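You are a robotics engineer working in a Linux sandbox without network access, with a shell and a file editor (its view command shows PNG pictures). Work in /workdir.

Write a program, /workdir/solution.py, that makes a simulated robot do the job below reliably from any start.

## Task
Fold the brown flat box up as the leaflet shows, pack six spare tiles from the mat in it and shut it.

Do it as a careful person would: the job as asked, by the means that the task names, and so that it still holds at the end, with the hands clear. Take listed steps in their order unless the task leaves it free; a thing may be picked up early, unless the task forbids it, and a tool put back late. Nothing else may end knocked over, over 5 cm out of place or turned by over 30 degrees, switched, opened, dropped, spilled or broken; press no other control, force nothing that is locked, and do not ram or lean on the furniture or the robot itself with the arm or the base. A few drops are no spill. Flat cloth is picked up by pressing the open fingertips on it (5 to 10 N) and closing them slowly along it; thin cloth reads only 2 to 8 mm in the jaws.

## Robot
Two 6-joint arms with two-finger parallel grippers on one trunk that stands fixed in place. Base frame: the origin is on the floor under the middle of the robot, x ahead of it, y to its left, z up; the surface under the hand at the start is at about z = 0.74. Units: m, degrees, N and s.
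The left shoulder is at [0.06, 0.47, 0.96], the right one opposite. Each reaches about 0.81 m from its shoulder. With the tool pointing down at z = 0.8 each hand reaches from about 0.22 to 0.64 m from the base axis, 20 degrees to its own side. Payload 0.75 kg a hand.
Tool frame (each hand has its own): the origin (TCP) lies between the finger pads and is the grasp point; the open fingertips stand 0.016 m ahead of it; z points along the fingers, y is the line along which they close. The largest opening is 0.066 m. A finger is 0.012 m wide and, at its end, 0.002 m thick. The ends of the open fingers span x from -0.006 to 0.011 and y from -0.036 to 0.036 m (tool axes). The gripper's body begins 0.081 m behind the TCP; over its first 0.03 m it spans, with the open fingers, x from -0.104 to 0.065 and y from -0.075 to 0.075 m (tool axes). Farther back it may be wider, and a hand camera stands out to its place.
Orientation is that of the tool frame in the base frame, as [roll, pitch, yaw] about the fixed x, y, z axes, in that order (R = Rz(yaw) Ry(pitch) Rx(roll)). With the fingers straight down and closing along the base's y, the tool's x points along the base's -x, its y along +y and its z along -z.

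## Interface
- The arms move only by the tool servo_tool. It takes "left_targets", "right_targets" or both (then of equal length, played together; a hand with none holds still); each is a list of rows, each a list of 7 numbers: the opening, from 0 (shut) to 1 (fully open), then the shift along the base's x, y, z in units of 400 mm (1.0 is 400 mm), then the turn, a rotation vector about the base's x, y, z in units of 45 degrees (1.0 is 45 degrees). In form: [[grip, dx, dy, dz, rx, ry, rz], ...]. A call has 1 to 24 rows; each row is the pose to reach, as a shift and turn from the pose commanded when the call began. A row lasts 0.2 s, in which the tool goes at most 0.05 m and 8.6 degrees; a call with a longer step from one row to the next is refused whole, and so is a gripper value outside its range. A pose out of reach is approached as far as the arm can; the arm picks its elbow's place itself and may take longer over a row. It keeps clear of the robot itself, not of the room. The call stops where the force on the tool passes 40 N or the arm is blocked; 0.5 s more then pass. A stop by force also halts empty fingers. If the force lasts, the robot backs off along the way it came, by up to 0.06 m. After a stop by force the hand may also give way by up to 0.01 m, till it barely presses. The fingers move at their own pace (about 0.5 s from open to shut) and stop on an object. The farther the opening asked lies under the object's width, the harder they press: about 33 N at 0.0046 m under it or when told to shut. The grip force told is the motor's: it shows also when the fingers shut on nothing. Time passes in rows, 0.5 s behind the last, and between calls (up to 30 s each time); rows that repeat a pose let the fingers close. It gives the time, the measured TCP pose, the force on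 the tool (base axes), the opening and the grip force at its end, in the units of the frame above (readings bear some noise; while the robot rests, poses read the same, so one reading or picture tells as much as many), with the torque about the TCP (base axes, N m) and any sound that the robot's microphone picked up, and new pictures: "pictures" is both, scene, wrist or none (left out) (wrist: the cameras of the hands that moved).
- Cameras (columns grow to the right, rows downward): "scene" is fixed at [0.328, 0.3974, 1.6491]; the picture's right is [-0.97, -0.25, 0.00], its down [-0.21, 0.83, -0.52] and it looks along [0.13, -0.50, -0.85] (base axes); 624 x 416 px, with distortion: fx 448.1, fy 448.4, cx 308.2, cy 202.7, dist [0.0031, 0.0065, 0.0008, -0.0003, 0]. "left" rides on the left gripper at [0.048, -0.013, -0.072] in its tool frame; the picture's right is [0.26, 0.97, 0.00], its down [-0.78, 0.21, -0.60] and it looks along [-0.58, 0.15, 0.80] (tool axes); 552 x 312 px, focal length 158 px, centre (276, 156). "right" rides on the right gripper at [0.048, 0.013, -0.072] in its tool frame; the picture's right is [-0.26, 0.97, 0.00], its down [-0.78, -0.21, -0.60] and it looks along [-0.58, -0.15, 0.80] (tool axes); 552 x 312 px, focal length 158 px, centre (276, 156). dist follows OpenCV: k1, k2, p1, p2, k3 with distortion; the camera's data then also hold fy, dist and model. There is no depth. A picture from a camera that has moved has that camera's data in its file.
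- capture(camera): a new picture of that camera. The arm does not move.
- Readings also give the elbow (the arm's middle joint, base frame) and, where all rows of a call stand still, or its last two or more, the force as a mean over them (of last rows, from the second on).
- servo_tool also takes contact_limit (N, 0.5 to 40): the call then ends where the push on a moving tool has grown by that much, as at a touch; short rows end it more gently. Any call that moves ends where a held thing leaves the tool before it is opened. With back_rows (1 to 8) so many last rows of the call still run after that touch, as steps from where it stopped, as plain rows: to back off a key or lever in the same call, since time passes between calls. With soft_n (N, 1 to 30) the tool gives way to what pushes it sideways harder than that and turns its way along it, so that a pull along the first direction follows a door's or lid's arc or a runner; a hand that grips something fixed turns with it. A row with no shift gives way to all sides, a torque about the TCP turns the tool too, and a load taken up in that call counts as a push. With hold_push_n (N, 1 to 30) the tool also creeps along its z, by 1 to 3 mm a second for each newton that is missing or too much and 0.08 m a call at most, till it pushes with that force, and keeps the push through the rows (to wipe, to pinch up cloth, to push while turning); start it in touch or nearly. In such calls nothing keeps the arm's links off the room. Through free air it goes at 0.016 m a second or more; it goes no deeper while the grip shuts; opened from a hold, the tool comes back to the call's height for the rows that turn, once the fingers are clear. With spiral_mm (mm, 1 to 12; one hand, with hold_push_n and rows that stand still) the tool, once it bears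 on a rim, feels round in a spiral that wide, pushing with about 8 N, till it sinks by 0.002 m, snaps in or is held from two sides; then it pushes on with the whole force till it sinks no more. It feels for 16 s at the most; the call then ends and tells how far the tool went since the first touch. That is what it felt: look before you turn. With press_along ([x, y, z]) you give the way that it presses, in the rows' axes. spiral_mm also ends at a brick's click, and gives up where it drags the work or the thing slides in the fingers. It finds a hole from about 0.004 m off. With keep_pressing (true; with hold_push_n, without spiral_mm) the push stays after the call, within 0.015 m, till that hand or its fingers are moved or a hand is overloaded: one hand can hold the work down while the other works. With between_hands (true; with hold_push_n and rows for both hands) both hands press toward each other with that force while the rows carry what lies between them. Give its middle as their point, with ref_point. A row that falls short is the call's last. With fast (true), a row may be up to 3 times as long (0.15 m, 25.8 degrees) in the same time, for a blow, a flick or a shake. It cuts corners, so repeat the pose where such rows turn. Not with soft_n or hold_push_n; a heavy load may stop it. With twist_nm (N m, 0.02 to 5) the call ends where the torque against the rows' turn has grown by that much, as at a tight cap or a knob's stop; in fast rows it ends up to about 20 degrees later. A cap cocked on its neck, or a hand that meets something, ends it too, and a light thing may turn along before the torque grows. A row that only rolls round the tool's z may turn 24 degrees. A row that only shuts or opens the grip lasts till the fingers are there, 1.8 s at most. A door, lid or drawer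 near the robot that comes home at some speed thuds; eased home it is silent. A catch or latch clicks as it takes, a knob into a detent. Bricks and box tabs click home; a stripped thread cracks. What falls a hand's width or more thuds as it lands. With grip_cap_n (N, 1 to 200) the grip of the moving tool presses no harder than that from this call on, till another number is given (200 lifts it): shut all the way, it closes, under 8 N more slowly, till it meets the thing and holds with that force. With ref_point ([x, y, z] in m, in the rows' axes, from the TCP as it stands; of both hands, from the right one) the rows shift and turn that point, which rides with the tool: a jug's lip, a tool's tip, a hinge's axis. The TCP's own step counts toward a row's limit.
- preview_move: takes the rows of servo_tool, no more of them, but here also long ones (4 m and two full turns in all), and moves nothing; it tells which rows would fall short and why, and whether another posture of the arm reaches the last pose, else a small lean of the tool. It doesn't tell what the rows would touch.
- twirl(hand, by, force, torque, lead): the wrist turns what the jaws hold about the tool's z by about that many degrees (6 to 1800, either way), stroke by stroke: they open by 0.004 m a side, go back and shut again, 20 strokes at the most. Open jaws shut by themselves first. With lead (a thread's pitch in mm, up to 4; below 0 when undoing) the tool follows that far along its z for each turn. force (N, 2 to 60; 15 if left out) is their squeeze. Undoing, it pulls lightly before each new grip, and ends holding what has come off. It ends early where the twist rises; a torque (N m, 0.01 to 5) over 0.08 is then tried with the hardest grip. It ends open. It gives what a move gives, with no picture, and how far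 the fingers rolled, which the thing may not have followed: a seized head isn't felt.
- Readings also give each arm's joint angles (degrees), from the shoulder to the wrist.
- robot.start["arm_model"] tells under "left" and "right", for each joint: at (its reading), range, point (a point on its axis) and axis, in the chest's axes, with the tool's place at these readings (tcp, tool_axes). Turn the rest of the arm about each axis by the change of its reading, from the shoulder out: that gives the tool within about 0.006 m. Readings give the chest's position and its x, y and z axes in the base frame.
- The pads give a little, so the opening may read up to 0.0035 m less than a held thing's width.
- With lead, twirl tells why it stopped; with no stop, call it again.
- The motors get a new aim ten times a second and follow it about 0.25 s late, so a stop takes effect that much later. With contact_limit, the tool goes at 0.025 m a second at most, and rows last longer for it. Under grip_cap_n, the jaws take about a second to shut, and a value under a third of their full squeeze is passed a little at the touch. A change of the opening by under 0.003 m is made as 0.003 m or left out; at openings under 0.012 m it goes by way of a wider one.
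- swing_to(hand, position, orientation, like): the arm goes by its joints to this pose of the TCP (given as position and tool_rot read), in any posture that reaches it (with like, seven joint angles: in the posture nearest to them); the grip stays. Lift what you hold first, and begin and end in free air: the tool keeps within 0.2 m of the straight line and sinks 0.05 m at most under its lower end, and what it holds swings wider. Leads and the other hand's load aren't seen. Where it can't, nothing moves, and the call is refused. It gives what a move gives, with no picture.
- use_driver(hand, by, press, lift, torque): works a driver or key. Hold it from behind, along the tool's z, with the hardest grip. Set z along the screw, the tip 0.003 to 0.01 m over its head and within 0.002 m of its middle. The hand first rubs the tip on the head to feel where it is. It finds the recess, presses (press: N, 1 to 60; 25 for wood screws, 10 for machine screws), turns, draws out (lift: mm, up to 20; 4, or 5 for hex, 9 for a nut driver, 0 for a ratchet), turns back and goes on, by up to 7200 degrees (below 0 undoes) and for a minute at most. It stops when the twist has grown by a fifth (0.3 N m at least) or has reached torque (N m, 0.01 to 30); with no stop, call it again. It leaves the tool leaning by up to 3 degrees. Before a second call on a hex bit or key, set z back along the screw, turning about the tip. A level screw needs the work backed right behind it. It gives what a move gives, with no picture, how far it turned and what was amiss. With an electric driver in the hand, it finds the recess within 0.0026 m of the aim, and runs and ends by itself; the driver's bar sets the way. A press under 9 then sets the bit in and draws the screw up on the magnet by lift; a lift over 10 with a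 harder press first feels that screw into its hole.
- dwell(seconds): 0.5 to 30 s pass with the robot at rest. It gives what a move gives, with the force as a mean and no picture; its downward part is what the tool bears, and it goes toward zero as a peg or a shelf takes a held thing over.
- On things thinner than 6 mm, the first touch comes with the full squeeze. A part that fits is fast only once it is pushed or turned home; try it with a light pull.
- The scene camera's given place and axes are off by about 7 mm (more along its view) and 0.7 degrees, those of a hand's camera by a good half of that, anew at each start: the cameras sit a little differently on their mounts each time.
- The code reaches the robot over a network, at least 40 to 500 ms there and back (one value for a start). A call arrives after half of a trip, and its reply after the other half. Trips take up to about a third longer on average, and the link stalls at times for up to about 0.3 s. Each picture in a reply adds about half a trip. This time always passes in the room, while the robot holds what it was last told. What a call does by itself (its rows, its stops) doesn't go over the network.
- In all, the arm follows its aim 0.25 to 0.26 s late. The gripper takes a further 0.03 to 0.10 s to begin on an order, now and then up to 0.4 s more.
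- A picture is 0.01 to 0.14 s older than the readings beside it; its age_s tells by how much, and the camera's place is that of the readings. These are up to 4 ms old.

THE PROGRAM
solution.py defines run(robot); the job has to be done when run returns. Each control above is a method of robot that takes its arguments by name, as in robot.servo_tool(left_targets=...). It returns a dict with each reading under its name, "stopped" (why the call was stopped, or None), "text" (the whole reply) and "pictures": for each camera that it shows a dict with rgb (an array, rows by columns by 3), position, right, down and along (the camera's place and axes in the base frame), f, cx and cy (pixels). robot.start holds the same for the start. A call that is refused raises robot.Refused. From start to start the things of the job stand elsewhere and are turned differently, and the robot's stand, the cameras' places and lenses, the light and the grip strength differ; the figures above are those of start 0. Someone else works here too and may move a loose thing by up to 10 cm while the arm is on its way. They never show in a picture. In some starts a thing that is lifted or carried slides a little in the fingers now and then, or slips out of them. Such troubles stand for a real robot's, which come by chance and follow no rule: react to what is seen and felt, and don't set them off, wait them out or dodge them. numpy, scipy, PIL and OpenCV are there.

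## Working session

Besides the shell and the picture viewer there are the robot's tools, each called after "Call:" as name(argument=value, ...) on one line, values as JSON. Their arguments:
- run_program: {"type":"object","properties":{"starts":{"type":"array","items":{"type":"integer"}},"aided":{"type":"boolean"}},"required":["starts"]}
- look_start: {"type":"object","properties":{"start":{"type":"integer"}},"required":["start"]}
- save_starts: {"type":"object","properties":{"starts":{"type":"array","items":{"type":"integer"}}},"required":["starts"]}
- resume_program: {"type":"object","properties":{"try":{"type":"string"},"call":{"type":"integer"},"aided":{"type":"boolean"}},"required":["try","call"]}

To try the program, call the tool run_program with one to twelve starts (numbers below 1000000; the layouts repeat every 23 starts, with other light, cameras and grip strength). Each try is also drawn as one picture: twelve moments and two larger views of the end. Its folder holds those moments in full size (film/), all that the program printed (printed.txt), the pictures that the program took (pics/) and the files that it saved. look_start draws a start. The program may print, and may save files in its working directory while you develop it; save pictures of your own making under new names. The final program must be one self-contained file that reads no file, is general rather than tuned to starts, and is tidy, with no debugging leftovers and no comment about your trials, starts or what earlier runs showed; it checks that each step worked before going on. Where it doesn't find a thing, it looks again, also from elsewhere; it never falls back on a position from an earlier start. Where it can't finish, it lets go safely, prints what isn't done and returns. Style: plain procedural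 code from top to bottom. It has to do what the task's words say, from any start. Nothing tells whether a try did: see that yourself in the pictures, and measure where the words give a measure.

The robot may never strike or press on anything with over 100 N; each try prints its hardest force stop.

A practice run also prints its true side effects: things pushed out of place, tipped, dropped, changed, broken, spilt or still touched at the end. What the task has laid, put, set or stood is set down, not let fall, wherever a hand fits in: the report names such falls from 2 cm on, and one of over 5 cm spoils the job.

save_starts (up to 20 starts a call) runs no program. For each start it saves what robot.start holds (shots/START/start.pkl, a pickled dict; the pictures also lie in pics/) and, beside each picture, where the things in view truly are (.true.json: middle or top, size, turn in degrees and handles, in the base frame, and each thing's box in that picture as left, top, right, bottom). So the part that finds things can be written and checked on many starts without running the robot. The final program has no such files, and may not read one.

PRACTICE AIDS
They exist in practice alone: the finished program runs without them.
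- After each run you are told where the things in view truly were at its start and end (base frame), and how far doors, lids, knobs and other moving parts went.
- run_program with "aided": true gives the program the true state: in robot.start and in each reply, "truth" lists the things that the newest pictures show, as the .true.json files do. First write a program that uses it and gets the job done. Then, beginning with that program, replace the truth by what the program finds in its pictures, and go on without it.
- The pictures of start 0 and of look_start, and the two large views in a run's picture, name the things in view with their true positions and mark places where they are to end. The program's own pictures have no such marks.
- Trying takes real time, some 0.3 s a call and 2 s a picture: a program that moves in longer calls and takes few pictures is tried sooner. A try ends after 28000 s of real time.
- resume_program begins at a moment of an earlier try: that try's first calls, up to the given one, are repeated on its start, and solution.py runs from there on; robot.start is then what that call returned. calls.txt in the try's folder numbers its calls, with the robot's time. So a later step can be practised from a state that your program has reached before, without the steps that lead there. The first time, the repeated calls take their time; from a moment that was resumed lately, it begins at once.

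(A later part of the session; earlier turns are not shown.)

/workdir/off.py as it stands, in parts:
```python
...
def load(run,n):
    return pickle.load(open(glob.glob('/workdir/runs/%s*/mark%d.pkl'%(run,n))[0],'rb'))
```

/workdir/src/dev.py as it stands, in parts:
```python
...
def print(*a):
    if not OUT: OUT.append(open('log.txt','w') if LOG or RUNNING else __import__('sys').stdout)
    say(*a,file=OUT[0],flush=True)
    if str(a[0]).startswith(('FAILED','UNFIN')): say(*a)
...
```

```bash
cd /workdir && cat src/d_tiles.py src/e_lid.py
```

```text
# ---------------------------------------------------------------- tiles
TILE = (45.0, 18.0)
MAT_TOP = 8.0
# Places in the box: x, y, and whether the fingers close along the box's x there.
SLOTS = [(54, 40, 1), (-54, 40, 1), (0, 42, 0), (58, -18, 0), (0, -18, 0), (-58, -18, 0)]
LOOKOUTS = [('left', 370, 260), ('left', 500, 190), ('left', 400, 40), ('right', 400, -120), ('right', 520, -260), ('right', 310, -280), ('left', 290, 180)]


def square_kernel(yaw, step):
    axis = np.arange(-int(40 / step), int(40 / step) + 1) * step
    X, Y = np.meshgrid(axis, axis, indexing='ij')
    c, s = np.cos(np.radians(yaw)), np.sin(np.radians(yaw))
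    out = np.maximum(np.abs(c * X + s * Y), np.abs(c * Y - s * X)) - TILE[0] / 2
    inside, ring = np.clip(-out / 2, 0, 1) * (0.3 + np.exp(out / 5)), np.clip(out / 2, 0, 1) * np.clip((6 - out) / 2, 0, 1)
    return (inside / inside.sum() - 0.6 * ring / ring.sum()).astype(np.float32)


def find_tiles(rig, camera, picture, middle, reach, step=1.5):
    """The tiles in a square of the table, as (x, y, yaw, height of what they lie on)."""
    image, found = redness(picture), []
    xs, ys = (c + np.arange(-reach - 40, reach + 40, step) for c in middle[:2])
    yaws = np.arange(0, 90, 5.0)
    for level in (MAT_TOP, THICK / 2):
        top, foot = (from_above(rig, camera, picture, image, xs, ys, level + z) for z in (TILE[1], 0))
        red = [np.where(v[..., 1] > 0.5, np.clip((v[..., 0] - 0.08) / 0.2, 0, 1), 0.4) for v in (top, foot)]
        solid = np.minimum(*red).astype(np.float32)
        green = cv2.blur((foot[..., 0] * foot[..., 1] < -0.13).astype(np.float32), (int(80 / step),) * 2)
        scores = np.array([cv2.filter2D(solid, -1, square_kernel(yaw, step)) for yaw in yaws])
        best = cv2.GaussianBlur(scores.max(0), (0, 0), 0.7)
        while best.max() > 0.5:
            i, j = np.unravel_index(best.argmax(), best.shape)
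            best[np.hypot(*np.meshgrid(xs - xs[i], ys - ys[j], indexing='ij')) < 41] = 0
            yaw = np.degrees(np.angle(np.exp(20 * scores[:, i, j] + 4j * np.radians(yaws)).sum())) / 4
            if (green[i, j] > 0.12) == (level == MAT_TOP) and all(np.hypot(xs[i] - t[0], ys[j] - t[1]) > 30 for t in found):
                found.append(np.array([xs[i], ys[j], yaw, level]))
    return found


def tile_frame(tile, quarter=0):
    return frame([tile[0], tile[1], TABLE + tile[3]], turn([0, 0, tile[2] + 90 * quarter]))


def slot_place(rig, slot):
    return np.array([*apply(box_pose(rig), [*slot[:2], 0])[:2], rig.state[SLOT['box'][5]], THICK])


def nearest_tile(rig, hand, spot, reach, packed=()):
    """Looks with the hand's camera for the loose tile nearest to a spot."""
    tiles = find_tiles(rig, hand, look(rig, hand), spot, reach, 1 if reach < 150 else 2)
    tiles = [t for t in tiles if t[0] < LEAFLET_X and all(np.hypot(*(t - slot_place(rig, slot))[:2]) > 22 for slot in packed)]
    return min(tiles, key=lambda t: np.hypot(*(t[:2] - spot[:2])), default=None)


def search_tile(rig, near, packed):
    for hand, x, y in LOOKOUTS:
        if (hand, x, y) != LOOKOUTS[0]:
            park(rig, HANDS[hand == 'left'])
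        travel(rig, hand, frame([x, y, 1000], DOWN), FULL_GAP)
        tile = nearest_tile(rig, hand, near, 440, packed)
        if tile is not None:
            return tile
    raise Unfinished('only %d tiles are in the box, and no other is in sight' % len(packed))


def ferry_spot(rig):
    """A bare spot of the table in front of the box that both hands reach."""
    travel(rig, 'left', frame([370, 20, 1000], DOWN), FULL_GAP)
    picture, xs, ys = look(rig, 'left'), np.arange(240, 480, 4.0), np.arange(-200, 100, 4.0)
    top = from_above(rig, 'left', picture, redness(picture), xs, ys, 0)
    room = 4 * cv2.distanceTransform((np.abs(top[..., 0] * top[..., 1]) < 0.15).astype(np.uint8), cv2.DIST_L2, 5)
    X, Y = np.meshgrid(xs, ys, indexing='ij')
    ahead = -74 - apply(np.linalg.inv(box_pose(rig)), np.dstack([X, Y, X]))[..., 1]
    best = np.argmax(np.minimum(np.minimum(room, ahead - 15), 55) - 0.1 * np.hypot(X - 360, Y + 40))
    return np.array([X.flat[best], Y.flat[best], rig.state[SLOT['box'][5]], 0])


def carry_tile(rig, hand, tile, goal, quarters, packed):
    """Takes a tile and sets it down at goal(), turned by one of these quarter turns. False if the tile was not found or was lost."""
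    arm = rig.arms[hand]
    hold = lambda spot, quarter, pitch, z: moved(tile_frame(spot, quarter) @ tool_pose([0, 0, 6], turn([0, pitch, 0]) @ [0, 0, -1], [0, 1, 0]), [0, 0, z])
    path = lambda a, b, pitch: [hold(tile, a, pitch, 60), hold(goal(), b, pitch, 60)]
    for _ in range(4):
        for pitch in (0, 14, -14, 28, -28):
            a, b = easiest(rig, hand, [(a, b) for a in range(4) for b in quarters], lambda ab: path(*ab, pitch))
            if strain(arm, path(a, b, pitch)) < 0.6:
                break
        travel(rig, hand, hold(tile, a, pitch, 60), FULL_GAP)
        seen = nearest_tile(rig, hand, tile, 130, packed)
        if seen is None:
            return False
        seen[2] = tile[2] + (seen[2] - tile[2] + 45) % 90 - 45
        tile, off = seen, np.hypot(*(seen - tile)[:2])
        if off < 25:
            break
    place(rig, hand, hold(tile, a, pitch, 25))
    go(rig, hand, hold(tile, a, pitch, 0), pace=(8, 4))
    go(rig, hand, aimed_pose(rig, hand), 0, rest=4, grip_cap_n=25)
    note(rig, hand, 'gripped')  #dev
    height = 58 if hand == 'right' else 40
    held = abs(arm.gap - TILE[0]) < 5
    if held:
        rig.carrying = True
        glide(rig, {hand: [(hold(tile, a, pitch, height - tile[3]), 0), (hold(goal(), b, pitch, height - goal()[3]), 0)]}, pace=(15, 6))
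        place(rig, hand, hold(goal(), b, pitch, 24))
        rig.carrying = False
        go(rig, hand, hold(goal(), b, pitch, -2), pace=(7, 4), rest=1)
        note(rig, hand, 'lowered')  #dev
    go(rig, hand, aimed_pose(rig, hand), TILE[0] + 7, rest=3)
    go(rig, hand, moved(aimed_pose(rig, hand), [0, 0, 70]), pace=(10, 4))
    return held


def pack_tiles(rig):
    """The left hand brings each tile from the mat to where the right hand reaches it; the right hand lays it in the box."""
    move_box(rig, (390, -215, 214))
    park(rig, 'right')
    packed, ferry = rig.packed, ferry_spot(rig)
    print('ferry', ferry)  #dev
    for _ in range(16):
        slot = next(slot for slot in SLOTS if slot not in packed)
        tile = search_tile(rig, ferry, packed)
        if np.hypot(*(tile[:2] - rig.arms['right'].points[1][:2])) > 570:
            if true_pose(rig, 'right')[1, 3] > -300:
                park(rig, 'right')
            if not carry_tile(rig, 'left', tile, lambda: ferry, (1, 3), packed):
                continue
            tile = ferry
        park(rig, 'left')
        if carry_tile(rig, 'right', tile, lambda: slot_place(rig, slot), (slot[2], slot[2] + 2), packed):
            inspect(rig, 'right')
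            laid = nearest_tile(rig, 'right', slot_place(rig, slot), 40, packed)
            tilenote(rig, laid, slot)  #dev
            if laid is not None and np.hypot(*(laid - slot_place(rig, slot))[:2]) < 10:
                packed.append(slot)
        if len(packed) == len(SLOTS):
            return
    raise Unfinished('only %d tiles are in the box' % len(packed))


# ---------------------------------------------------------------- the lid
def polar(radius, angle, centre=(0, 0)):
    return centre[0] + radius * np.cos(np.radians(angle)), centre[1] + radius * np.sin(np.radians(angle))


def at_back(xz, axis, flip=1):
    """The right hand behind the box, its fingertips at x, z from the back wall's hinge; in the box's frame."""
    return frame([0, 74, THICK / 2], turn([0, 0, 90])) @ across(*xz, axis, flip)


def at_tuck(back):
    return at_back(polar(21, 65 + back, polar(181.3, back)), 65 + 0.85 * back)


def lid_frame(rise):
    """Origin on the lid's hinge, y toward the back, z out of the lid, which stands so many degrees open."""
    return frame([0, 74, 43.3 + THICK / 2], turn([-rise, 0, 0]))


def paddle(x, yz, axis, flip):
    """The open right hand behind the box, its left fingertip at x and at y, z from the back wall's hinge."""
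    return tool_pose([x, 74 + yz[0], THICK / 2 + yz[1]], [0, *polar(-1, axis)], [flip, 0, 0], TIP - [0, flip * FULL_GAP / 2, 0])


def astride(rise, x, flip):
    """The open right hand with one fingertip on the lid and the other, at x, beside the right wing."""
    closing, back = turn([0, 18, 0]) @ [1, 0, 0], turn([0, 18, 0]) @ [0, *polar(1, 62 + rise)]
    return lid_frame(rise) @ tool_pose([x, -100, -17], -back, flip * closing, TIP + [0, flip * FULL_GAP / 2, 0])


def at_wing(rise, angle):
    """The left hand's shut fingertips on the left wing as it stands at this angle."""
    out, deep = polar(22, angle - 6)
    back = np.array([-0.47, -0.7, 0.53])
    return tool_pose(apply(lid_frame(rise), [-96.9 - out, -98, -deep]), -back, np.cross(back, [0, 0, 1]))


def at_flap(y, z, gap):
    """The left hand in front of the box, its upper fingertip at y, z."""
    return frame(axes=turn([0, 0, -90])) @ across(-y, z, 61, -1, gap), gap


def on_lid(rise, inset, lift=0):
    """The left hand with its upper fingertip on the lid, this far from the flap, and the lower one before the flap."""
    return at_flap(*apply(lid_frame(rise), [0, inset - 138, THICK / 2 + lift])[1:], 31)


SIDE_GRIP = tool_pose([-101.5, -25, 26], turn([40, 0, 0]) @ [0, 0, -1], [1, 0, 0])


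def hold_side(rig):
    travel(rig, 'left', moved(box_pose(rig) @ SIDE_GRIP, [0, 0, 55]), 50)
    inspect(rig, 'left')
    place(rig, 'left', box_pose(rig) @ SIDE_GRIP)
    glide(rig, {'left': [(box_pose(rig) @ SIDE_GRIP, gap) for gap in (35, 20, 0)]}, rest=2, grip_cap_n=30)
    go(rig, 'left', true_pose(rig, 'left'), push={'left': ([0, 0, -9], TIP)}, rest=1)
    note(rig, 'left', 'held')  #dev
    if not 1 < rig.arms['left'].gap < 6:
        raise Unfinished('the left hand missed the side')


def raise_back(rig):
    """The right hand lifts the lid by its flap till the back wall has its crease."""
    B = lambda: box_pose(rig)
    travel(rig, 'right', moved(B() @ at_tuck(0), [0, 0, 60]), FULL_GAP)
    inspect(rig, 'right')
    place(rig, 'right', B() @ at_tuck(0) @ frame([0, 0, -25]), 30)
    place(rig, 'right', B() @ at_tuck(0))
    glide(rig, {'right': [(B() @ at_tuck(0), gap) for gap in (20, 10, 0)]}, rest=2, grip_cap_n=12)
    note(rig, 'right', 'pinch')  #dev
    glide(rig, {'right': [(B() @ at_tuck(back), 0) for back in range(10, 80, 11)]}, pace=(10, 4))
    look2(rig, ['left', 'right']); note(rig, 'right', 'lifted')  #dev
    glide(rig, {'right': [(B() @ at_tuck(back), gap) for back, gap in ((63, 0), (50, 0), (37, 0), (37, 20), (37, 40))]}, pace=(10, 4), rest=2)
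    go(rig, 'right', B() @ at_tuck(37) @ frame([0, 0, -40]))
    inspect(rig, 'right', 3, 1, [{'back': (back, 5)} for back in (0, 20, 37)], lid=4, tuck=6)
    note(rig, 'right', 'rest')  #dev
    if angle_of(rig, 'back') < 24:
        raise Unfinished('the back wall would not rise')


def insist(rig, goals, extra, within=2.5):
    """Against a light load: commands the hands beyond their goals till the fingertips are there."""
    for _ in range(6):
        glide(rig, {hand: [(moved(T, extra[hand]), None)] for hand, T in goals.items()}, pace=(4, 4))
        misses = {hand: apply(T, TIP) - fingertip(rig, hand) for hand, T in goals.items()}
        print('   miss', {k: v@box_pose(rig)[:3,:3] for k,v in misses.items()})  #dev
        if max(np.linalg.norm(miss) for miss in misses.values()) < within:
            return True
        for hand, miss in misses.items():
            extra[hand] = np.clip(extra[hand] + miss, -22, 22)
    return False


def lean_lid(rig, flip):
    """The right hand gets under the lid and pushes it over till the wings hang just above the sides."""
    B, back = box_pose(rig), angle_of(rig, 'back')
    spots = [(polar(r, a), axis) for r, a, axis in ((250, back, 75), (218, back - 10, 55), (172, back - 6, 55), (165, 55, 55), (158, 70, 55), (155, 88, 55))]
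    spots += [(polar(105, 177 - rise, (0, 43.3)), 62) for rise in (75, 62)]
    travel(rig, 'right', B @ paddle(70, *spots[0], flip), FULL_GAP)
    glide(rig, {'right': [(B @ paddle(70, *spot, flip), FULL_GAP) for spot in spots[1:]] + [(B @ astride(49, 134, flip), FULL_GAP)]}, pace=(9, 4))
    go(rig, 'left', true_pose(rig, 'left'), 30, rest=3)
    go(rig, 'left', aimed_pose(rig, 'left') @ frame([0, 0, -60]))
    believe(rig, 'back', 90.5, 0.5)
    believe(rig, 'lid', 38, 3)
    inspect(rig, 'left', 5, 2)
    look2(rig, ['left', 'right']); note(rig, 'right', 'leaned')  #dev


def tuck_wings(rig, flip):
    """Both hands press the wings in and lead them down between the sides."""
    B = box_pose(rig)
    travel(rig, 'left', B @ at_wing(51, 15), 0)
    glide(rig, {'left': [(B @ at_wing(51, angle), 0) for angle in (45, 70, 98)], 'right': [(B @ astride(49, x, flip), FULL_GAP) for x in (118, 106, 96)]}, pace=(5, 4))
    extra = {hand: np.zeros(3) for hand in HANDS}
    insist(rig, {'left': B @ at_wing(51, 98), 'right': B @ astride(49, 96, flip)}, extra)
    look2(rig, ['left', 'right']); note(rig, 'left', 'wings in')  #dev
    glide(rig, {'left': [(moved(B @ at_wing(rise + 2, 98), part * extra['left']), 0) for rise, part in ((42, 0.8), (33, 0.5))],
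                'right': [(moved(B @ astride(rise, 96, flip), extra['right']), FULL_GAP) for rise in (42, 33)]}, pace=(4, 4))
    look2(rig, ['left', 'right']); note(rig, 'left', 'e33')  #dev
    glide(rig, {'left': [(moved(B @ at_wing(35, 30), B[:3, :3] @ [-15, -10, 0]), 0)], 'right': [(B @ astride(27, 104, flip), FULL_GAP)]}, pace=(6, 4))
    go(rig, 'right', B @ astride(19, 106, flip), pace=(4, 4))
    for name, (angle, spread) in dict(lid=(69, 3), wingL=(87, 0.01), wingR=(87, 0.01)).items():
        believe(rig, name, angle, spread)
    look2(rig, ['left', 'right']); note(rig, 'left', 'e19')  #dev


def tuck_flap(rig, flip):
    """The left hand takes over the lid, the right backs the box up; the left pushes the flap in and presses the lid home."""
    pose = lambda key: (box_pose(rig) @ key[0], key[1])
    travel(rig, 'left', *pose(on_lid(20, -25, 40)))
    inspect(rig, 'left', 5, 2, tuck=4)
    B = box_pose(rig)
    place(rig, 'left', *pose(on_lid(20, 6, 16)))
    glide(rig, {'left': [pose(on_lid(20, inset)) for inset in (8, 14)]}, pace=(4, 4))
    look2(rig, ['left', 'right']); note(rig, 'left', 'left on')  #dev
    behind = lambda y, z: B @ paddle(-33, (y, z), 62, flip)
    glide(rig, {'right': [(T, FULL_GAP) for T in (B @ astride(19, 112, flip), moved(B @ astride(19, 112, flip), [0, 0, 25]), behind(40, 90), behind(28, 30))]})
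    place(rig, 'right', behind(14, 30))
    go(rig, 'right', behind(4, 30), pace=(4, 4))
    look2(rig, ['left', 'right']); note(rig, 'right', 'backstop')  #dev
    extra = {'left': np.zeros(3)}
    for rise, inset in ((20, 23), (15, 25), (10.5, 25)):
        insist(rig, {'left': pose(on_lid(rise, inset))[0]}, extra, 2)
        look2(rig, ['left', 'right']); note(rig, 'left', 'e%d' % rise)  #dev
    glide(rig, {'left': [pose(at_flap(*key)) for key in ((-51, 69, 31), (-51, 62, 46))]}, pace=(4, 4))
    look2(rig, ['left', 'right']); note(rig, 'left', 'shifted')  #dev
    go(rig, 'left', *pose(at_flap(-51, 46, 46)), pace=(4, 4), push={'left': ([0, 0, -6], TIP)}, rest=2)
    look2(rig, ['left', 'right']); note(rig, 'left', 'pressed')  #dev
    go(rig, 'left', *pose(at_flap(-53, 62, 46)), pace=(3, 4))
    go(rig, 'left', *pose(at_flap(-75, 120, 46)))
    look2(rig, ['left', 'right']); note(rig, 'left', 'released')  #dev
    glide(rig, {'right': [(behind(30, 32), FULL_GAP), (behind(50, 100), FULL_GAP)]})
    look2(rig, ['left', 'right']); note(rig, 'left', 'clear')  #dev


def press_lid(rig):
    """Presses on the lid just behind its flap."""
    pose = lambda z, flip: box_pose(rig) @ tool_pose([0, -50, z], [0, 0, -1], [flip, 0, 0])
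    flip = easiest(rig, 'right', CAMERA_SIDE, lambda f: [pose(50, f)])
    travel(rig, 'right', pose(100, flip), FULL_GAP)
    go(rig, 'right', pose(46, flip), pace=(4, 4), push={'right': ([0, 0, -7], TIP)}, rest=3)
    go(rig, 'right', pose(100, flip), pace=(6, 4))


# Angles of the back wall and of the lid at which the two may come to rest.
LID_RESTS = [(0, 0), (20, 0), (38, 0), (47, 20), (47, 42), (65, 50), (88, 62), (90, 78), (90, 92)]


def survey_lid(rig):
    travel(rig, 'right', frame(apply(box_pose(rig), [130, 10, 215]), DOWN), FULL_GAP)
    inspect(rig, 'right', 6, 3, rig.shapes)
    note(rig, 'right', 'lid seen %.0f %.0f' % (angle_of(rig, 'back'), angle_of(rig, 'lid')))  #dev


def shut_lid(rig):
    park(rig, 'left')
    for _ in range(4):
        if rig.shapes != [{}]:
            survey_lid(rig)
        back, lid = angle_of(rig, 'back'), angle_of(rig, 'lid')
        if back > 84 and back + lid > 177:
            return
        if back > 84 and back + lid > 168:
            press_lid(rig)
            continue
        move_box(rig, (352, -168, 222))
        hold_side(rig)
        rig.shapes = [dict(back=(back, 4), lid=(lid, 4), tuck=(88 if lid > 85 else 70, 6), wingL=(88 if back > 80 else 55, 6), wingR=(88 if back > 80 else 55, 6))
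                      for back, lid in LID_RESTS]
        if back < 24:
            raise_back(rig)
        lean_lid(rig, -1)
        tuck_wings(rig, -1)
        tuck_flap(rig, -1)
        park(rig, 'left')
    raise Unfinished('the lid would not stay shut')
```

```bash
cd /workdir && sed -n '/STEP 5/,$p' runs/079_start28/log.txt | cut -c1-230
```

```text
MARK 351 STEP 5 creasing the top of the front wall t639
364 t658 shut F [-8 -6 15] gap 57.7/9 tip [   0 -137    2] rim=0(10) box[-1  2]+0 t0
366 t661 tipped F [-8 -7 23] gap 57.5/12 tip [   0 -137    4] inner=3(0) rim=4(10) box[-1  2]+0 t0
367 t662 tipped F [-6 -7 25] gap 57.2/12 tip [   0 -137    7] inner=6(0) rim=6(10) box[-1  2]+0 t0
368 t664 tipped F [-8 -8 22] gap 56.9/12 tip [   0 -136    8] inner=8(0) rim=9(10) box[-1  2]+0 t0
369 t666 tipped F [-7 -8 23] gap 56.5/13 tip [   0 -136   11] inner=11(0) rim=11(10) box[-1  2]+0 t0
370 t668 tipped F [-7 -8 23] gap 56.2/11 tip [   0 -135   12] inner=13(0) rim=14(10) box[-1  2]+0 t0
371 t669 lean F [-3 -7 19] gap 55.0/8 tip [   1 -132   17] rim=23(10) box[-1  2]+0 t0
372 t671 lean F [-4 -6 23] gap 52.3/6 tip [   1 -130   20] rim=33(10) box[-1  2]+0 t0
373 t672 lean F [-4 -7 23] gap 50.2/6 tip [   1 -129   22] rim=41(10) box[-1  2]+0 t0
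374 t674 lean F [-3 -7 25] gap 50.0/7 tip [   1 -129   22]  box[-1  2]+0 t0
380 t682 measured rim 16 (1 looks) F [-4 -2  0] gap 66.0/0 tip [  17 -188   66] inner=-1(9) rim=16(7) box[-1  0]+0 t0
388 t697 shut F [-6 -4 19] gap 59.9/5 tip [   1 -133    3] rim=16(10) box[-1  1]+0 t0
389 t699 lean F [-8 -5 17] gap 58.4/10 tip [   1 -131    8] inner=4(8) rim=25(10) box[-1  1]+0 t0
390 t701 lean F [-8 -6 19] gap 56.8/9 tip [   2 -130   12] inner=8(8) rim=34(10) box[-1  1]+0 t0
391 t703 lean F [-7 -4 18] gap 54.1/6 tip [   2 -127   16] inner=12(8) rim=42(10) box[-1  1]+0 t0
392 t705 lean F [-3 -4 20] gap 49.6/6 tip [   2 -126   19] rim=51(10) box[-1  1]+0 t0
393 t706 lean F [ 0 -5 22] gap 46.9/7 tip [   2 -125   21] rim=60(10) box[-1  1]+0 t0
394 t707 lean F [-1 -5 22] gap 46.9/7 tip [   2 -125   21]  box[-1  1]+0 t0
401 t717 measured rim 27 (1 looks) F [-5 -4 -1] gap 66.0/0 tip [  77 -216   67] inner=-0(3) rim=30(24) box[4 1]+0 t0
MARK 401 STEP 6 raising the front wall t717
412 t736 moved F [ 0  1 -3] gap 61.9/0 tip [105  -1  70] sideR=80(82) bearR=87(86) box[1 0]+0 t0
425 t754 front F [1 6 0] gap 7.8/3 tip [   1 -133   13] inner=7(2) rim=38(25) front=3(45) box[2 2]+0 t0
     lower tip [61.9  1.1  9.4] (np.float64(56.13127555043441), np.float64(17.798373876248846), np.float64(54.0), 0)
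428 t759 front F [  0 -11  -7] gap 3.0/17 tip [  0 -97  70] inner=-8(2) rim=10(25) front=60(45) back=4(0) box[3 1]+0 t4
     lower tip [24.  -0.3 67.6] (np.float64(33.22088659616405), np.float64(56.060524796854), np.float64(62.0), 0)
  call 429 stopped in row 2 (right hand): the force on the tool passed its limit at 40 N (the readings are from after the stop); the commanded pose is now the measured one
MISHAP 429 a move was cut short: stopped in row 2 (right hand): the force on the tool passed its limit at 40 N (the readings are from after the stop); the commanded pose is now the measured one
   FIX 454 inner 1 27
   FIX 454 front 28 12
457 t810 measured front 26 (2 looks) F [ 1 -3  1] gap 65.5/0 tip [   2 -132  108] inner=1(18) rim=29(18) front=28(26) box[2 3]+0 t0
463 t819 front F [0 5 1] gap 2.2/23 tip [   0 -127   21] inner=6(19) rim=34(18) front=12(45) box[1 5]+0 t0
     lower tip [53.8  0.5 19.2] (np.float64(56.13127555043441), np.float64(17.798373876248846), np.float64(54.0), 0)
466 t823 front F [  0 -11  -8] gap 2.4/18 tip [ -1 -97  72] inner=-8(19) rim=3(18) front=60(45) back=7(0) box[2 5]+0 t7
     lower tip [23.6 -0.5 69.5] (np.float64(33.22088659616405), np.float64(56.060524796854), np.float64(62.0), 0)
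  call 467 stopped in row 2 (right hand): the force on the tool passed its limit at 40 N (the readings are from after the stop); the commanded pose is now the measured one
MISHAP 467 a move was cut short: stopped in row 2 (right hand): the force on the tool passed its limit at 40 N (the readings are from after the stop); the commanded pose is now the measured one
487 t863 moved F [ 1  0 -3] gap 62.0/0 tip [104   0  69] front=29(45) rim=23(18) inner=1(19) box[2 1]-1 t0
   FIX 501 front 29 16
501 t883 measured front 16 (1 looks) F [-1  0 -2] gap 65.8/0 tip [  91 -181  108] front=29(16) box[7 0]-1 t0
   FIX 505 inner 1 19
   FIX 505 front 29 20
510 t894 front F [ 1  5 -2] gap 18.0/0 tip [   2 -131   16] rim=20(21) front=16(45) box[0 8]+0 t0
     lower tip [64.1  1.9  9. ] (np.float64(56.13127555043441), np.float64(17.798373876248846), np.float64(54.0), 0)
  call 511 stopped in row 14 (right hand): the force on the tool passed its limit at 42 N (the readings are from after the stop); the commanded pose is now the measured one
MISHAP 511 a move was cut short: stopped in row 14 (right hand): the force on the tool passed its limit at 42 N (the readings are from after the stop); the commanded pose is now the measured one
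FAILED raising the front wall a move was cut short: stopped in row 14 (right hand): the force on the tool passed its limit at 42 N (the readings are from after the stop); the commanded pose is now the measured one
MARK 511 t898
MARK 519 end
```

```bash
cd /workdir && cat > forces.py <<'E'
import sys,pickle,glob,numpy as np
np.set_printoptions(precision=0,suppress=True,linewidth=200)
d=glob.glob('runs/%s*'%sys.argv[1])[0]
start,LOG,_,_=pickle.load(open(d+'/log.pkl','rb'))
a,b=int(sys.argv[2]),int(sys.argv[3])
for e in LOG:
    if a<=e['n']<=b and e['name']!='capture':
        r=e['r']; k=e['k']
        hs=[h for h in ('left','right') if h+'_targets' in k]
        s='%d %s rows%d '%(e['n'],''.join(h[0] for h in hs),len(k.get(hs[0]+'_targets',[])) if hs else 0)
        for h in ('left','right'):
            c=e['arms'][h]['command'][:3,3]; p=np.array(r[h+'_position'])*1000
            s+=' | %s F%s pos%s cmd-pos%s gap%.1f'%(h[0],np.array(r[h+'_force']),p,c-p,r[h+'_finger_gap']*1000)
        print(s, (r['stopped'] or '')[:30])
E
python3 forces.py 079_start28 412 430; echo; python3 forces.py 079_start28 500 512;  echo; python3 forces.py 079_start28 68 76;  echo; python3 forces.py 079_start28 150 158;  echo; python3 forces.py 079_start28 206 214; echo; python3 forces.py 079_start31 46 53
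```

```text
413 r rows8  | l F[ 0. -1.  0.] pos[ 365.  266. 1004.] cmd-pos[-1. -0.  1.] gap66.0 | r F[-3. -2.  1.] pos[ 415. -234.  826.] cmd-pos[ 1. -1. -4.] gap65.9 
414 r rows1  | l F[ 0. -1. -1.] pos[ 365.  266. 1004.] cmd-pos[-1. -0.  1.] gap66.0 | r F[-1. -1.  1.] pos[ 413. -232.  825.] cmd-pos[-3. -1. -6.] gap65.9 
416 r rows3  | l F[1. 0. 0.] pos[ 365.  266. 1004.] cmd-pos[-1. -0.  1.] gap66.0 | r F[-0.  1.  1.] pos[ 412. -232.  824.] cmd-pos[-2. -1. -5.] gap35.9 
417 r rows4  | l F[ 0.  0. -0.] pos[ 365.  266. 1004.] cmd-pos[-1. -0.  1.] gap66.0 | r F[1. 0. 1.] pos[ 413. -235.  766.] cmd-pos[-3. -4. -8.] gap0.0 
418 r rows4  | l F[ 0. -0. -0.] pos[ 365.  266. 1004.] cmd-pos[-1. -0.  1.] gap66.0 | r F[ 0. -1. 18.] pos[ 412. -236.  763.] cmd-pos[ -9.  -9. -22.] gap0.0 
419 l rows12  | l F[-2.  4.  1.] pos[324. -79. 827.] cmd-pos[ 0. -5.  3.] gap66.0 | r F[ 1. -0. 22.] pos[ 412. -236.  762.] cmd-pos[ -9.  -9. -22.] gap0.0 
420 l rows1  | l F[-0. -2.  0.] pos[323. -79. 826.] cmd-pos[-0. -0. -3.] gap66.0 | r F[ 0.  0. 22.] pos[ 412. -236.  762.] cmd-pos[ -9.  -9. -22.] gap0.0 
422 l rows4  | l F[-0. -2.  2.] pos[320. -66. 779.] cmd-pos[ 1. -0. -3.] gap66.0 | r F[ 0. -1. 22.] pos[ 412. -236.  762.] cmd-pos[ -9.  -9. -22.] gap0.0 
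423 l rows17  | l F[ 2. -5.  0.] pos[325. -78. 764.] cmd-pos[  3. -10.  25.] gap7.8 | r F[-0. -0. 22.] pos[ 412. -236.  762.] cmd-pos[ -9.  -9. -22.] gap0.0 
426 l rows15  | l F[-5. 10. -7.] pos[ 344. -109.  822.] cmd-pos[  6. -10.  22.] gap3.0 | r F[-3. -5. 30.] pos[ 414. -237.  766.] cmd-pos[-10.  -8. -25.] gap0.0 
429 l rows22  | l F[ 0. -2.  2.] pos[ 345. -111.  825.] cmd-pos[  8. -14. -42.] gap20.4 | r F[ 1. -1.  2.] pos[ 413. -237.  763.] cmd-pos[ -9.  -8. -23.] gap0.0 stopped in row 2 (right hand):
430 l rows4  | l F[-2.  5. -2.] pos[ 346. -112.  825.] cmd-pos[ 3. -3. 10.] gap34.6 | r F[ 1. -1.  2.] pos[ 413. -237.  763.] cmd-pos[ 0.  0. -0.] gap0.0 

500 l rows1  | l F[ 0.  0. -2.] pos[220. -81. 861.] cmd-pos[ 2. -4.  9.] gap65.8 | r F[-8. -4. 24.] pos[ 415. -235.  763.] cmd-pos[ -5.  -5. -21.] gap0.0 
502 l rows5  | l F[-2.  5.  1.] pos[322. -78. 830.] cmd-pos[  2.   1. -15.] gap65.8 | r F[-8. -4. 26.] pos[ 415. -235.  763.] cmd-pos[ -6.  -5. -21.] gap0.0 
503 l rows1  | l F[-4.  5.  0.] pos[322. -79. 826.] cmd-pos[  0.   2. -15.] gap65.8 | r F[-8. -4. 24.] pos[ 415. -235.  763.] cmd-pos[ -6.  -5. -21.] gap0.0 
504 l rows1  | l F[ 1. -4. -2.] pos[321. -78. 824.] cmd-pos[1. 2. 4.] gap65.8 | r F[-7. -4. 25.] pos[ 415. -235.  763.] cmd-pos[ -6.  -5. -21.] gap0.0 
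506 l rows4  | l F[ 1. -0.  1.] pos[321. -70. 779.] cmd-pos[ -0.   5. -21.] gap65.8 | r F[-6. -4. 24.] pos[ 415. -235.  763.] cmd-pos[ -6.  -5. -21.] gap0.0 
507 l rows1  | l F[-3.  5.  1.] pos[322. -71. 778.] cmd-pos[  0.   1. -15.] gap65.8 | r F[-6. -3. 25.] pos[ 415. -235.  762.] cmd-pos[ -6.  -5. -21.] gap0.0 
508 l rows17  | l F[ 2. -4. -2.] pos[327. -84. 767.] cmd-pos[ 1. -3.  7.] gap18.0 | r F[-5. -3. 25.] pos[ 416. -235.  762.] cmd-pos[ -6.  -6. -21.] gap0.0 
511 l rows15  | l F[ 0. -2. -1.] pos[ 344. -109.  815.] cmd-pos[ 7. -8. 13.] gap2.3 | r F[ 1. -1.  2.] pos[ 417. -235.  767.] cmd-pos[ -8.  -5. -25.] gap0.0 stopped in row 14 (right hand)
512 l rows4  | l F[-2.  3. -2.] pos[ 344. -110.  816.] cmd-pos[ 3. -3.  9.] gap16.6 | r F[ 1. -1.  3.] pos[ 417. -235.  767.] cmd-pos[ 0.  0. -0.] gap0.0 

68 r rows4  | l F[ 0. -0.  1.] pos[370. 260. 995.] cmd-pos[-0. -0.  2.] gap66.0 | r F[ 3. -2. 20.] pos[ 401. -273.  762.] cmd-pos[-10.  -3. -26.] gap58.2 
69 r rows4  | l F[ 0.  1. -1.] pos[370. 260. 995.] cmd-pos[-0. -0.  2.] gap66.0 | r F[-3. -5. 26.] pos[ 400. -271.  764.] cmd-pos[ -8.  -1. -28.] gap57.7 
70 r rows4  | l F[ 1. -0.  0.] pos[370. 260. 995.] cmd-pos[-0. -0.  2.] gap66.0 | r F[-3. -5. 27.] pos[ 398. -270.  765.] cmd-pos[ -8.   0. -28.] gap57.1 
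71 r rows4  | l F[-0. -0. -0.] pos[370. 260. 995.] cmd-pos[-0. -0.  2.] gap66.0 | r F[-2. -7. 27.] pos[ 398. -268.  766.] cmd-pos[ -8.   1. -28.] gap55.0 
72 r rows5  | l F[ 1. -0.  0.] pos[370. 260. 995.] cmd-pos[-0. -0.  2.] gap66.0 | r F[-3. -8. 29.] pos[ 395. -264.  767.] cmd-pos[ -9.   4. -29.] gap53.3 
73 r rows5  | l F[-1. -0.  0.] pos[370. 260. 995.] cmd-pos[-0. -0.  2.] gap66.0 | r F[-4. -9. 29.] pos[ 393. -260.  768.] cmd-pos[ -8.   6. -30.] gap50.6 
74 r rows5  | l F[ 0.  0. -1.] pos[370. 260. 995.] cmd-pos[-0. -0.  2.] gap66.0 | r F[-2. -9. 28.] pos[ 392. -256.  767.] cmd-pos[ -8.   7. -29.] gap47.2 
75 r rows2  | l F[-1. -0. -1.] pos[370. 260. 995.] cmd-pos[-0. -0.  2.] gap66.0 | r F[1. 0. 1.] pos[ 390. -254.  766.] cmd-pos[ -8.   7. -28.] gap38.8 stopped in row 2 (right hand):
76 l rows4  | l F[ 1.  0. -1.] pos[370. 259. 995.] cmd-pos[ 0. -1.  1.] gap66.0 | r F[2. 2. 1.] pos[ 391. -254.  764.] cmd-pos[-0. -0.  1.] gap35.8 

150 r rows4  | l F[-0.  0.  0.] pos[371. 258. 996.] cmd-pos[-0.  1. -0.] gap66.0 | r F[10.  5. 22.] pos[ 505. -146.  766.] cmd-pos[-20. -12. -34.] gap51.8 
151 r rows4  | l F[0. 0. 0.] pos[371. 258. 996.] cmd-pos[-0.  1. -0.] gap66.0 | r F[10.  7. 24.] pos[ 503. -147.  767.] cmd-pos[-21. -13. -36.] gap51.4 
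152 r rows5  | l F[0. 0. 0.] pos[371. 258. 996.] cmd-pos[-0.  1. -0.] gap66.0 | r F[10.  7. 25.] pos[ 497. -148.  769.] cmd-pos[-22. -14. -37.] gap50.2 
153 r rows5  | l F[ 0. -0. -1.] pos[371. 258. 996.] cmd-pos[-0.  1. -0.] gap66.0 | r F[ 0.  1. 22.] pos[ 488. -152.  767.] cmd-pos[-17. -12. -35.] gap39.6 
154 r rows5  | l F[ 0.  0. -0.] pos[371. 258. 996.] cmd-pos[-0.  1. -0.] gap66.0 | r F[-2. -2. 23.] pos[ 482. -156.  763.] cmd-pos[-17. -12. -36.] gap30.1 
155 r rows2  | l F[0. 0. 0.] pos[371. 258. 996.] cmd-pos[-0.  1. -0.] gap66.0 | r F[ 1.  0. 22.] pos[ 479. -157.  759.] cmd-pos[-18. -13. -36.] gap20.0 
156 r rows3  | l F[ 0. -1. -0.] pos[371. 258. 996.] cmd-pos[-0.  1. -0.] gap66.0 | r F[ 0.  0. 26.] pos[ 476. -159.  755.] cmd-pos[-18. -13. -35.] gap10.2 
157 r rows2  | l F[-1. -0. -0.] pos[371. 258. 996.] cmd-pos[-0.  1. -0.] gap66.0 | r F[-2. -1.  5.] pos[ 473. -161.  752.] cmd-pos[-19. -13. -35.] gap0.0 stopped in row 2 (right hand):
158 l rows4  | l F[-2.  0. -2.] pos[370. 258. 996.] cmd-pos[ 0. -1.  1.] gap66.0 | r F[-1. -1.  3.] pos[ 473. -161.  752.] cmd-pos[ 0. -0. -0.] gap0.0 

206 r rows4  | l F[ 1. -0. -0.] pos[371. 257. 998.] cmd-pos[-0. -1. -1.] gap66.0 | r F[-1. -0. 23.] pos[ 496. -152.  759.] cmd-pos[ -7.  -6. -24.] gap45.2 
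207 r rows5  | l F[-1.  0.  0.] pos[371. 257. 998.] cmd-pos[-0. -1. -1.] gap66.0 | r F[ 2.  0. 20.] pos[ 489. -156.  762.] cmd-pos[-10.  -7. -23.] gap35.4 
208 r rows5  | l F[-1.  1. -0.] pos[371. 257. 998.] cmd-pos[-0. -1. -1.] gap66.0 | r F[ 2.  2. 18.] pos[ 481. -159.  763.] cmd-pos[-12.  -8. -23.] gap26.0 
209 r rows5  | l F[-1.  0.  0.] pos[371. 257. 998.] cmd-pos[-0. -1. -1.] gap66.0 | r F[ 5.  3. 18.] pos[ 474. -161.  762.] cmd-pos[-15. -11. -27.] gap18.6 
210 r rows5  | l F[0. 0. 0.] pos[371. 257. 998.] cmd-pos[-0. -1. -1.] gap66.0 | r F[ 6.  2. 15.] pos[ 471. -162.  759.] cmd-pos[-16. -12. -30.] gap11.0 
211 r rows6  | l F[ 1. -1.  0.] pos[371. 257. 998.] cmd-pos[-0. -1. -1.] gap66.0 | r F[ 9.  4. 18.] pos[ 466. -165.  756.] cmd-pos[-20. -15. -38.] gap8.4 
212 r rows2  | l F[ 1. -0. -0.] pos[371. 257. 998.] cmd-pos[-0. -1. -1.] gap66.0 | r F[ 9.  5. 20.] pos[ 466. -165.  756.] cmd-pos[-22. -16. -41.] gap8.4 
213 r rows11  | l F[ 1. -0. -0.] pos[371. 257. 998.] cmd-pos[-0. -1. -1.] gap66.0 | r F[-1. -1.  2.] pos[ 465. -166.  756.] cmd-pos[15.  7.  7.] gap10.6 stopped in row 2 (right hand):
214 l rows4  | l F[-1.  0. -2.] pos[371. 257. 998.] cmd-pos[ 0. -1.  1.] gap66.0 | r F[-0.  0.  1.] pos[ 465. -166.  756.] cmd-pos[ 0. -0.  0.] gap10.6 

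46 r rows4  | l F[ 0. -1. -0.] pos[ 368.  260. 1004.] cmd-pos[ 0. -1. -2.] gap66.1 | r F[-10.  -7.  29.] pos[ 329. -299.  764.] cmd-pos[ -3.  -1. -17.] gap52.8 
47 r rows4  | l F[ 0.  0. -1.] pos[ 368.  260. 1004.] cmd-pos[ 0. -1. -2.] gap66.1 | r F[-10.  -7.  28.] pos[ 330. -297.  766.] cmd-pos[ -2.  -0. -17.] gap52.4 
48 r rows4  | l F[ 0. -0.  1.] pos[ 368.  260. 1004.] cmd-pos[ 0. -1. -2.] gap66.1 | r F[-9. -6. 26.] pos[ 332. -296.  768.] cmd-pos[ -1.   0. -18.] gap51.7 
49 r rows5  | l F[0. 0. 1.] pos[ 368.  261. 1005.] cmd-pos[-0. -1. -3.] gap66.1 | r F[-12.  -9.  30.] pos[ 336. -292.  771.] cmd-pos[  1.   2. -19.] gap50.5 
50 r rows5  | l F[0. 0. 1.] pos[ 368.  261. 1005.] cmd-pos[-0. -1. -3.] gap66.1 | r F[-10.  -8.  28.] pos[ 340. -289.  773.] cmd-pos[  1.   2. -18.] gap49.0 
51 r rows4  | l F[ 0. -1. -1.] pos[ 368.  261. 1005.] cmd-pos[-0. -1. -3.] gap66.1 | r F[-12.  -8.  29.] pos[ 344. -286.  774.] cmd-pos[  2.   3. -19.] gap47.1 
52 r rows5  | l F[ 2. -1.  1.] pos[ 369.  260. 1005.] cmd-pos[-0. -1. -3.] gap66.1 | r F[-0. -0. -1.] pos[ 343. -287.  777.] cmd-pos[-2. -1. -7.] gap51.3 stopped in row 2 (right hand):
53 l rows4  | l F[ 3. -2. -1.] pos[ 369.  261. 1008.] cmd-pos[-1.  0.  8.] gap66.1 | r F[ 1.  1. -0.] pos[ 344. -287.  776.] cmd-pos[-0. -0.  0.] gap51.3 
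```

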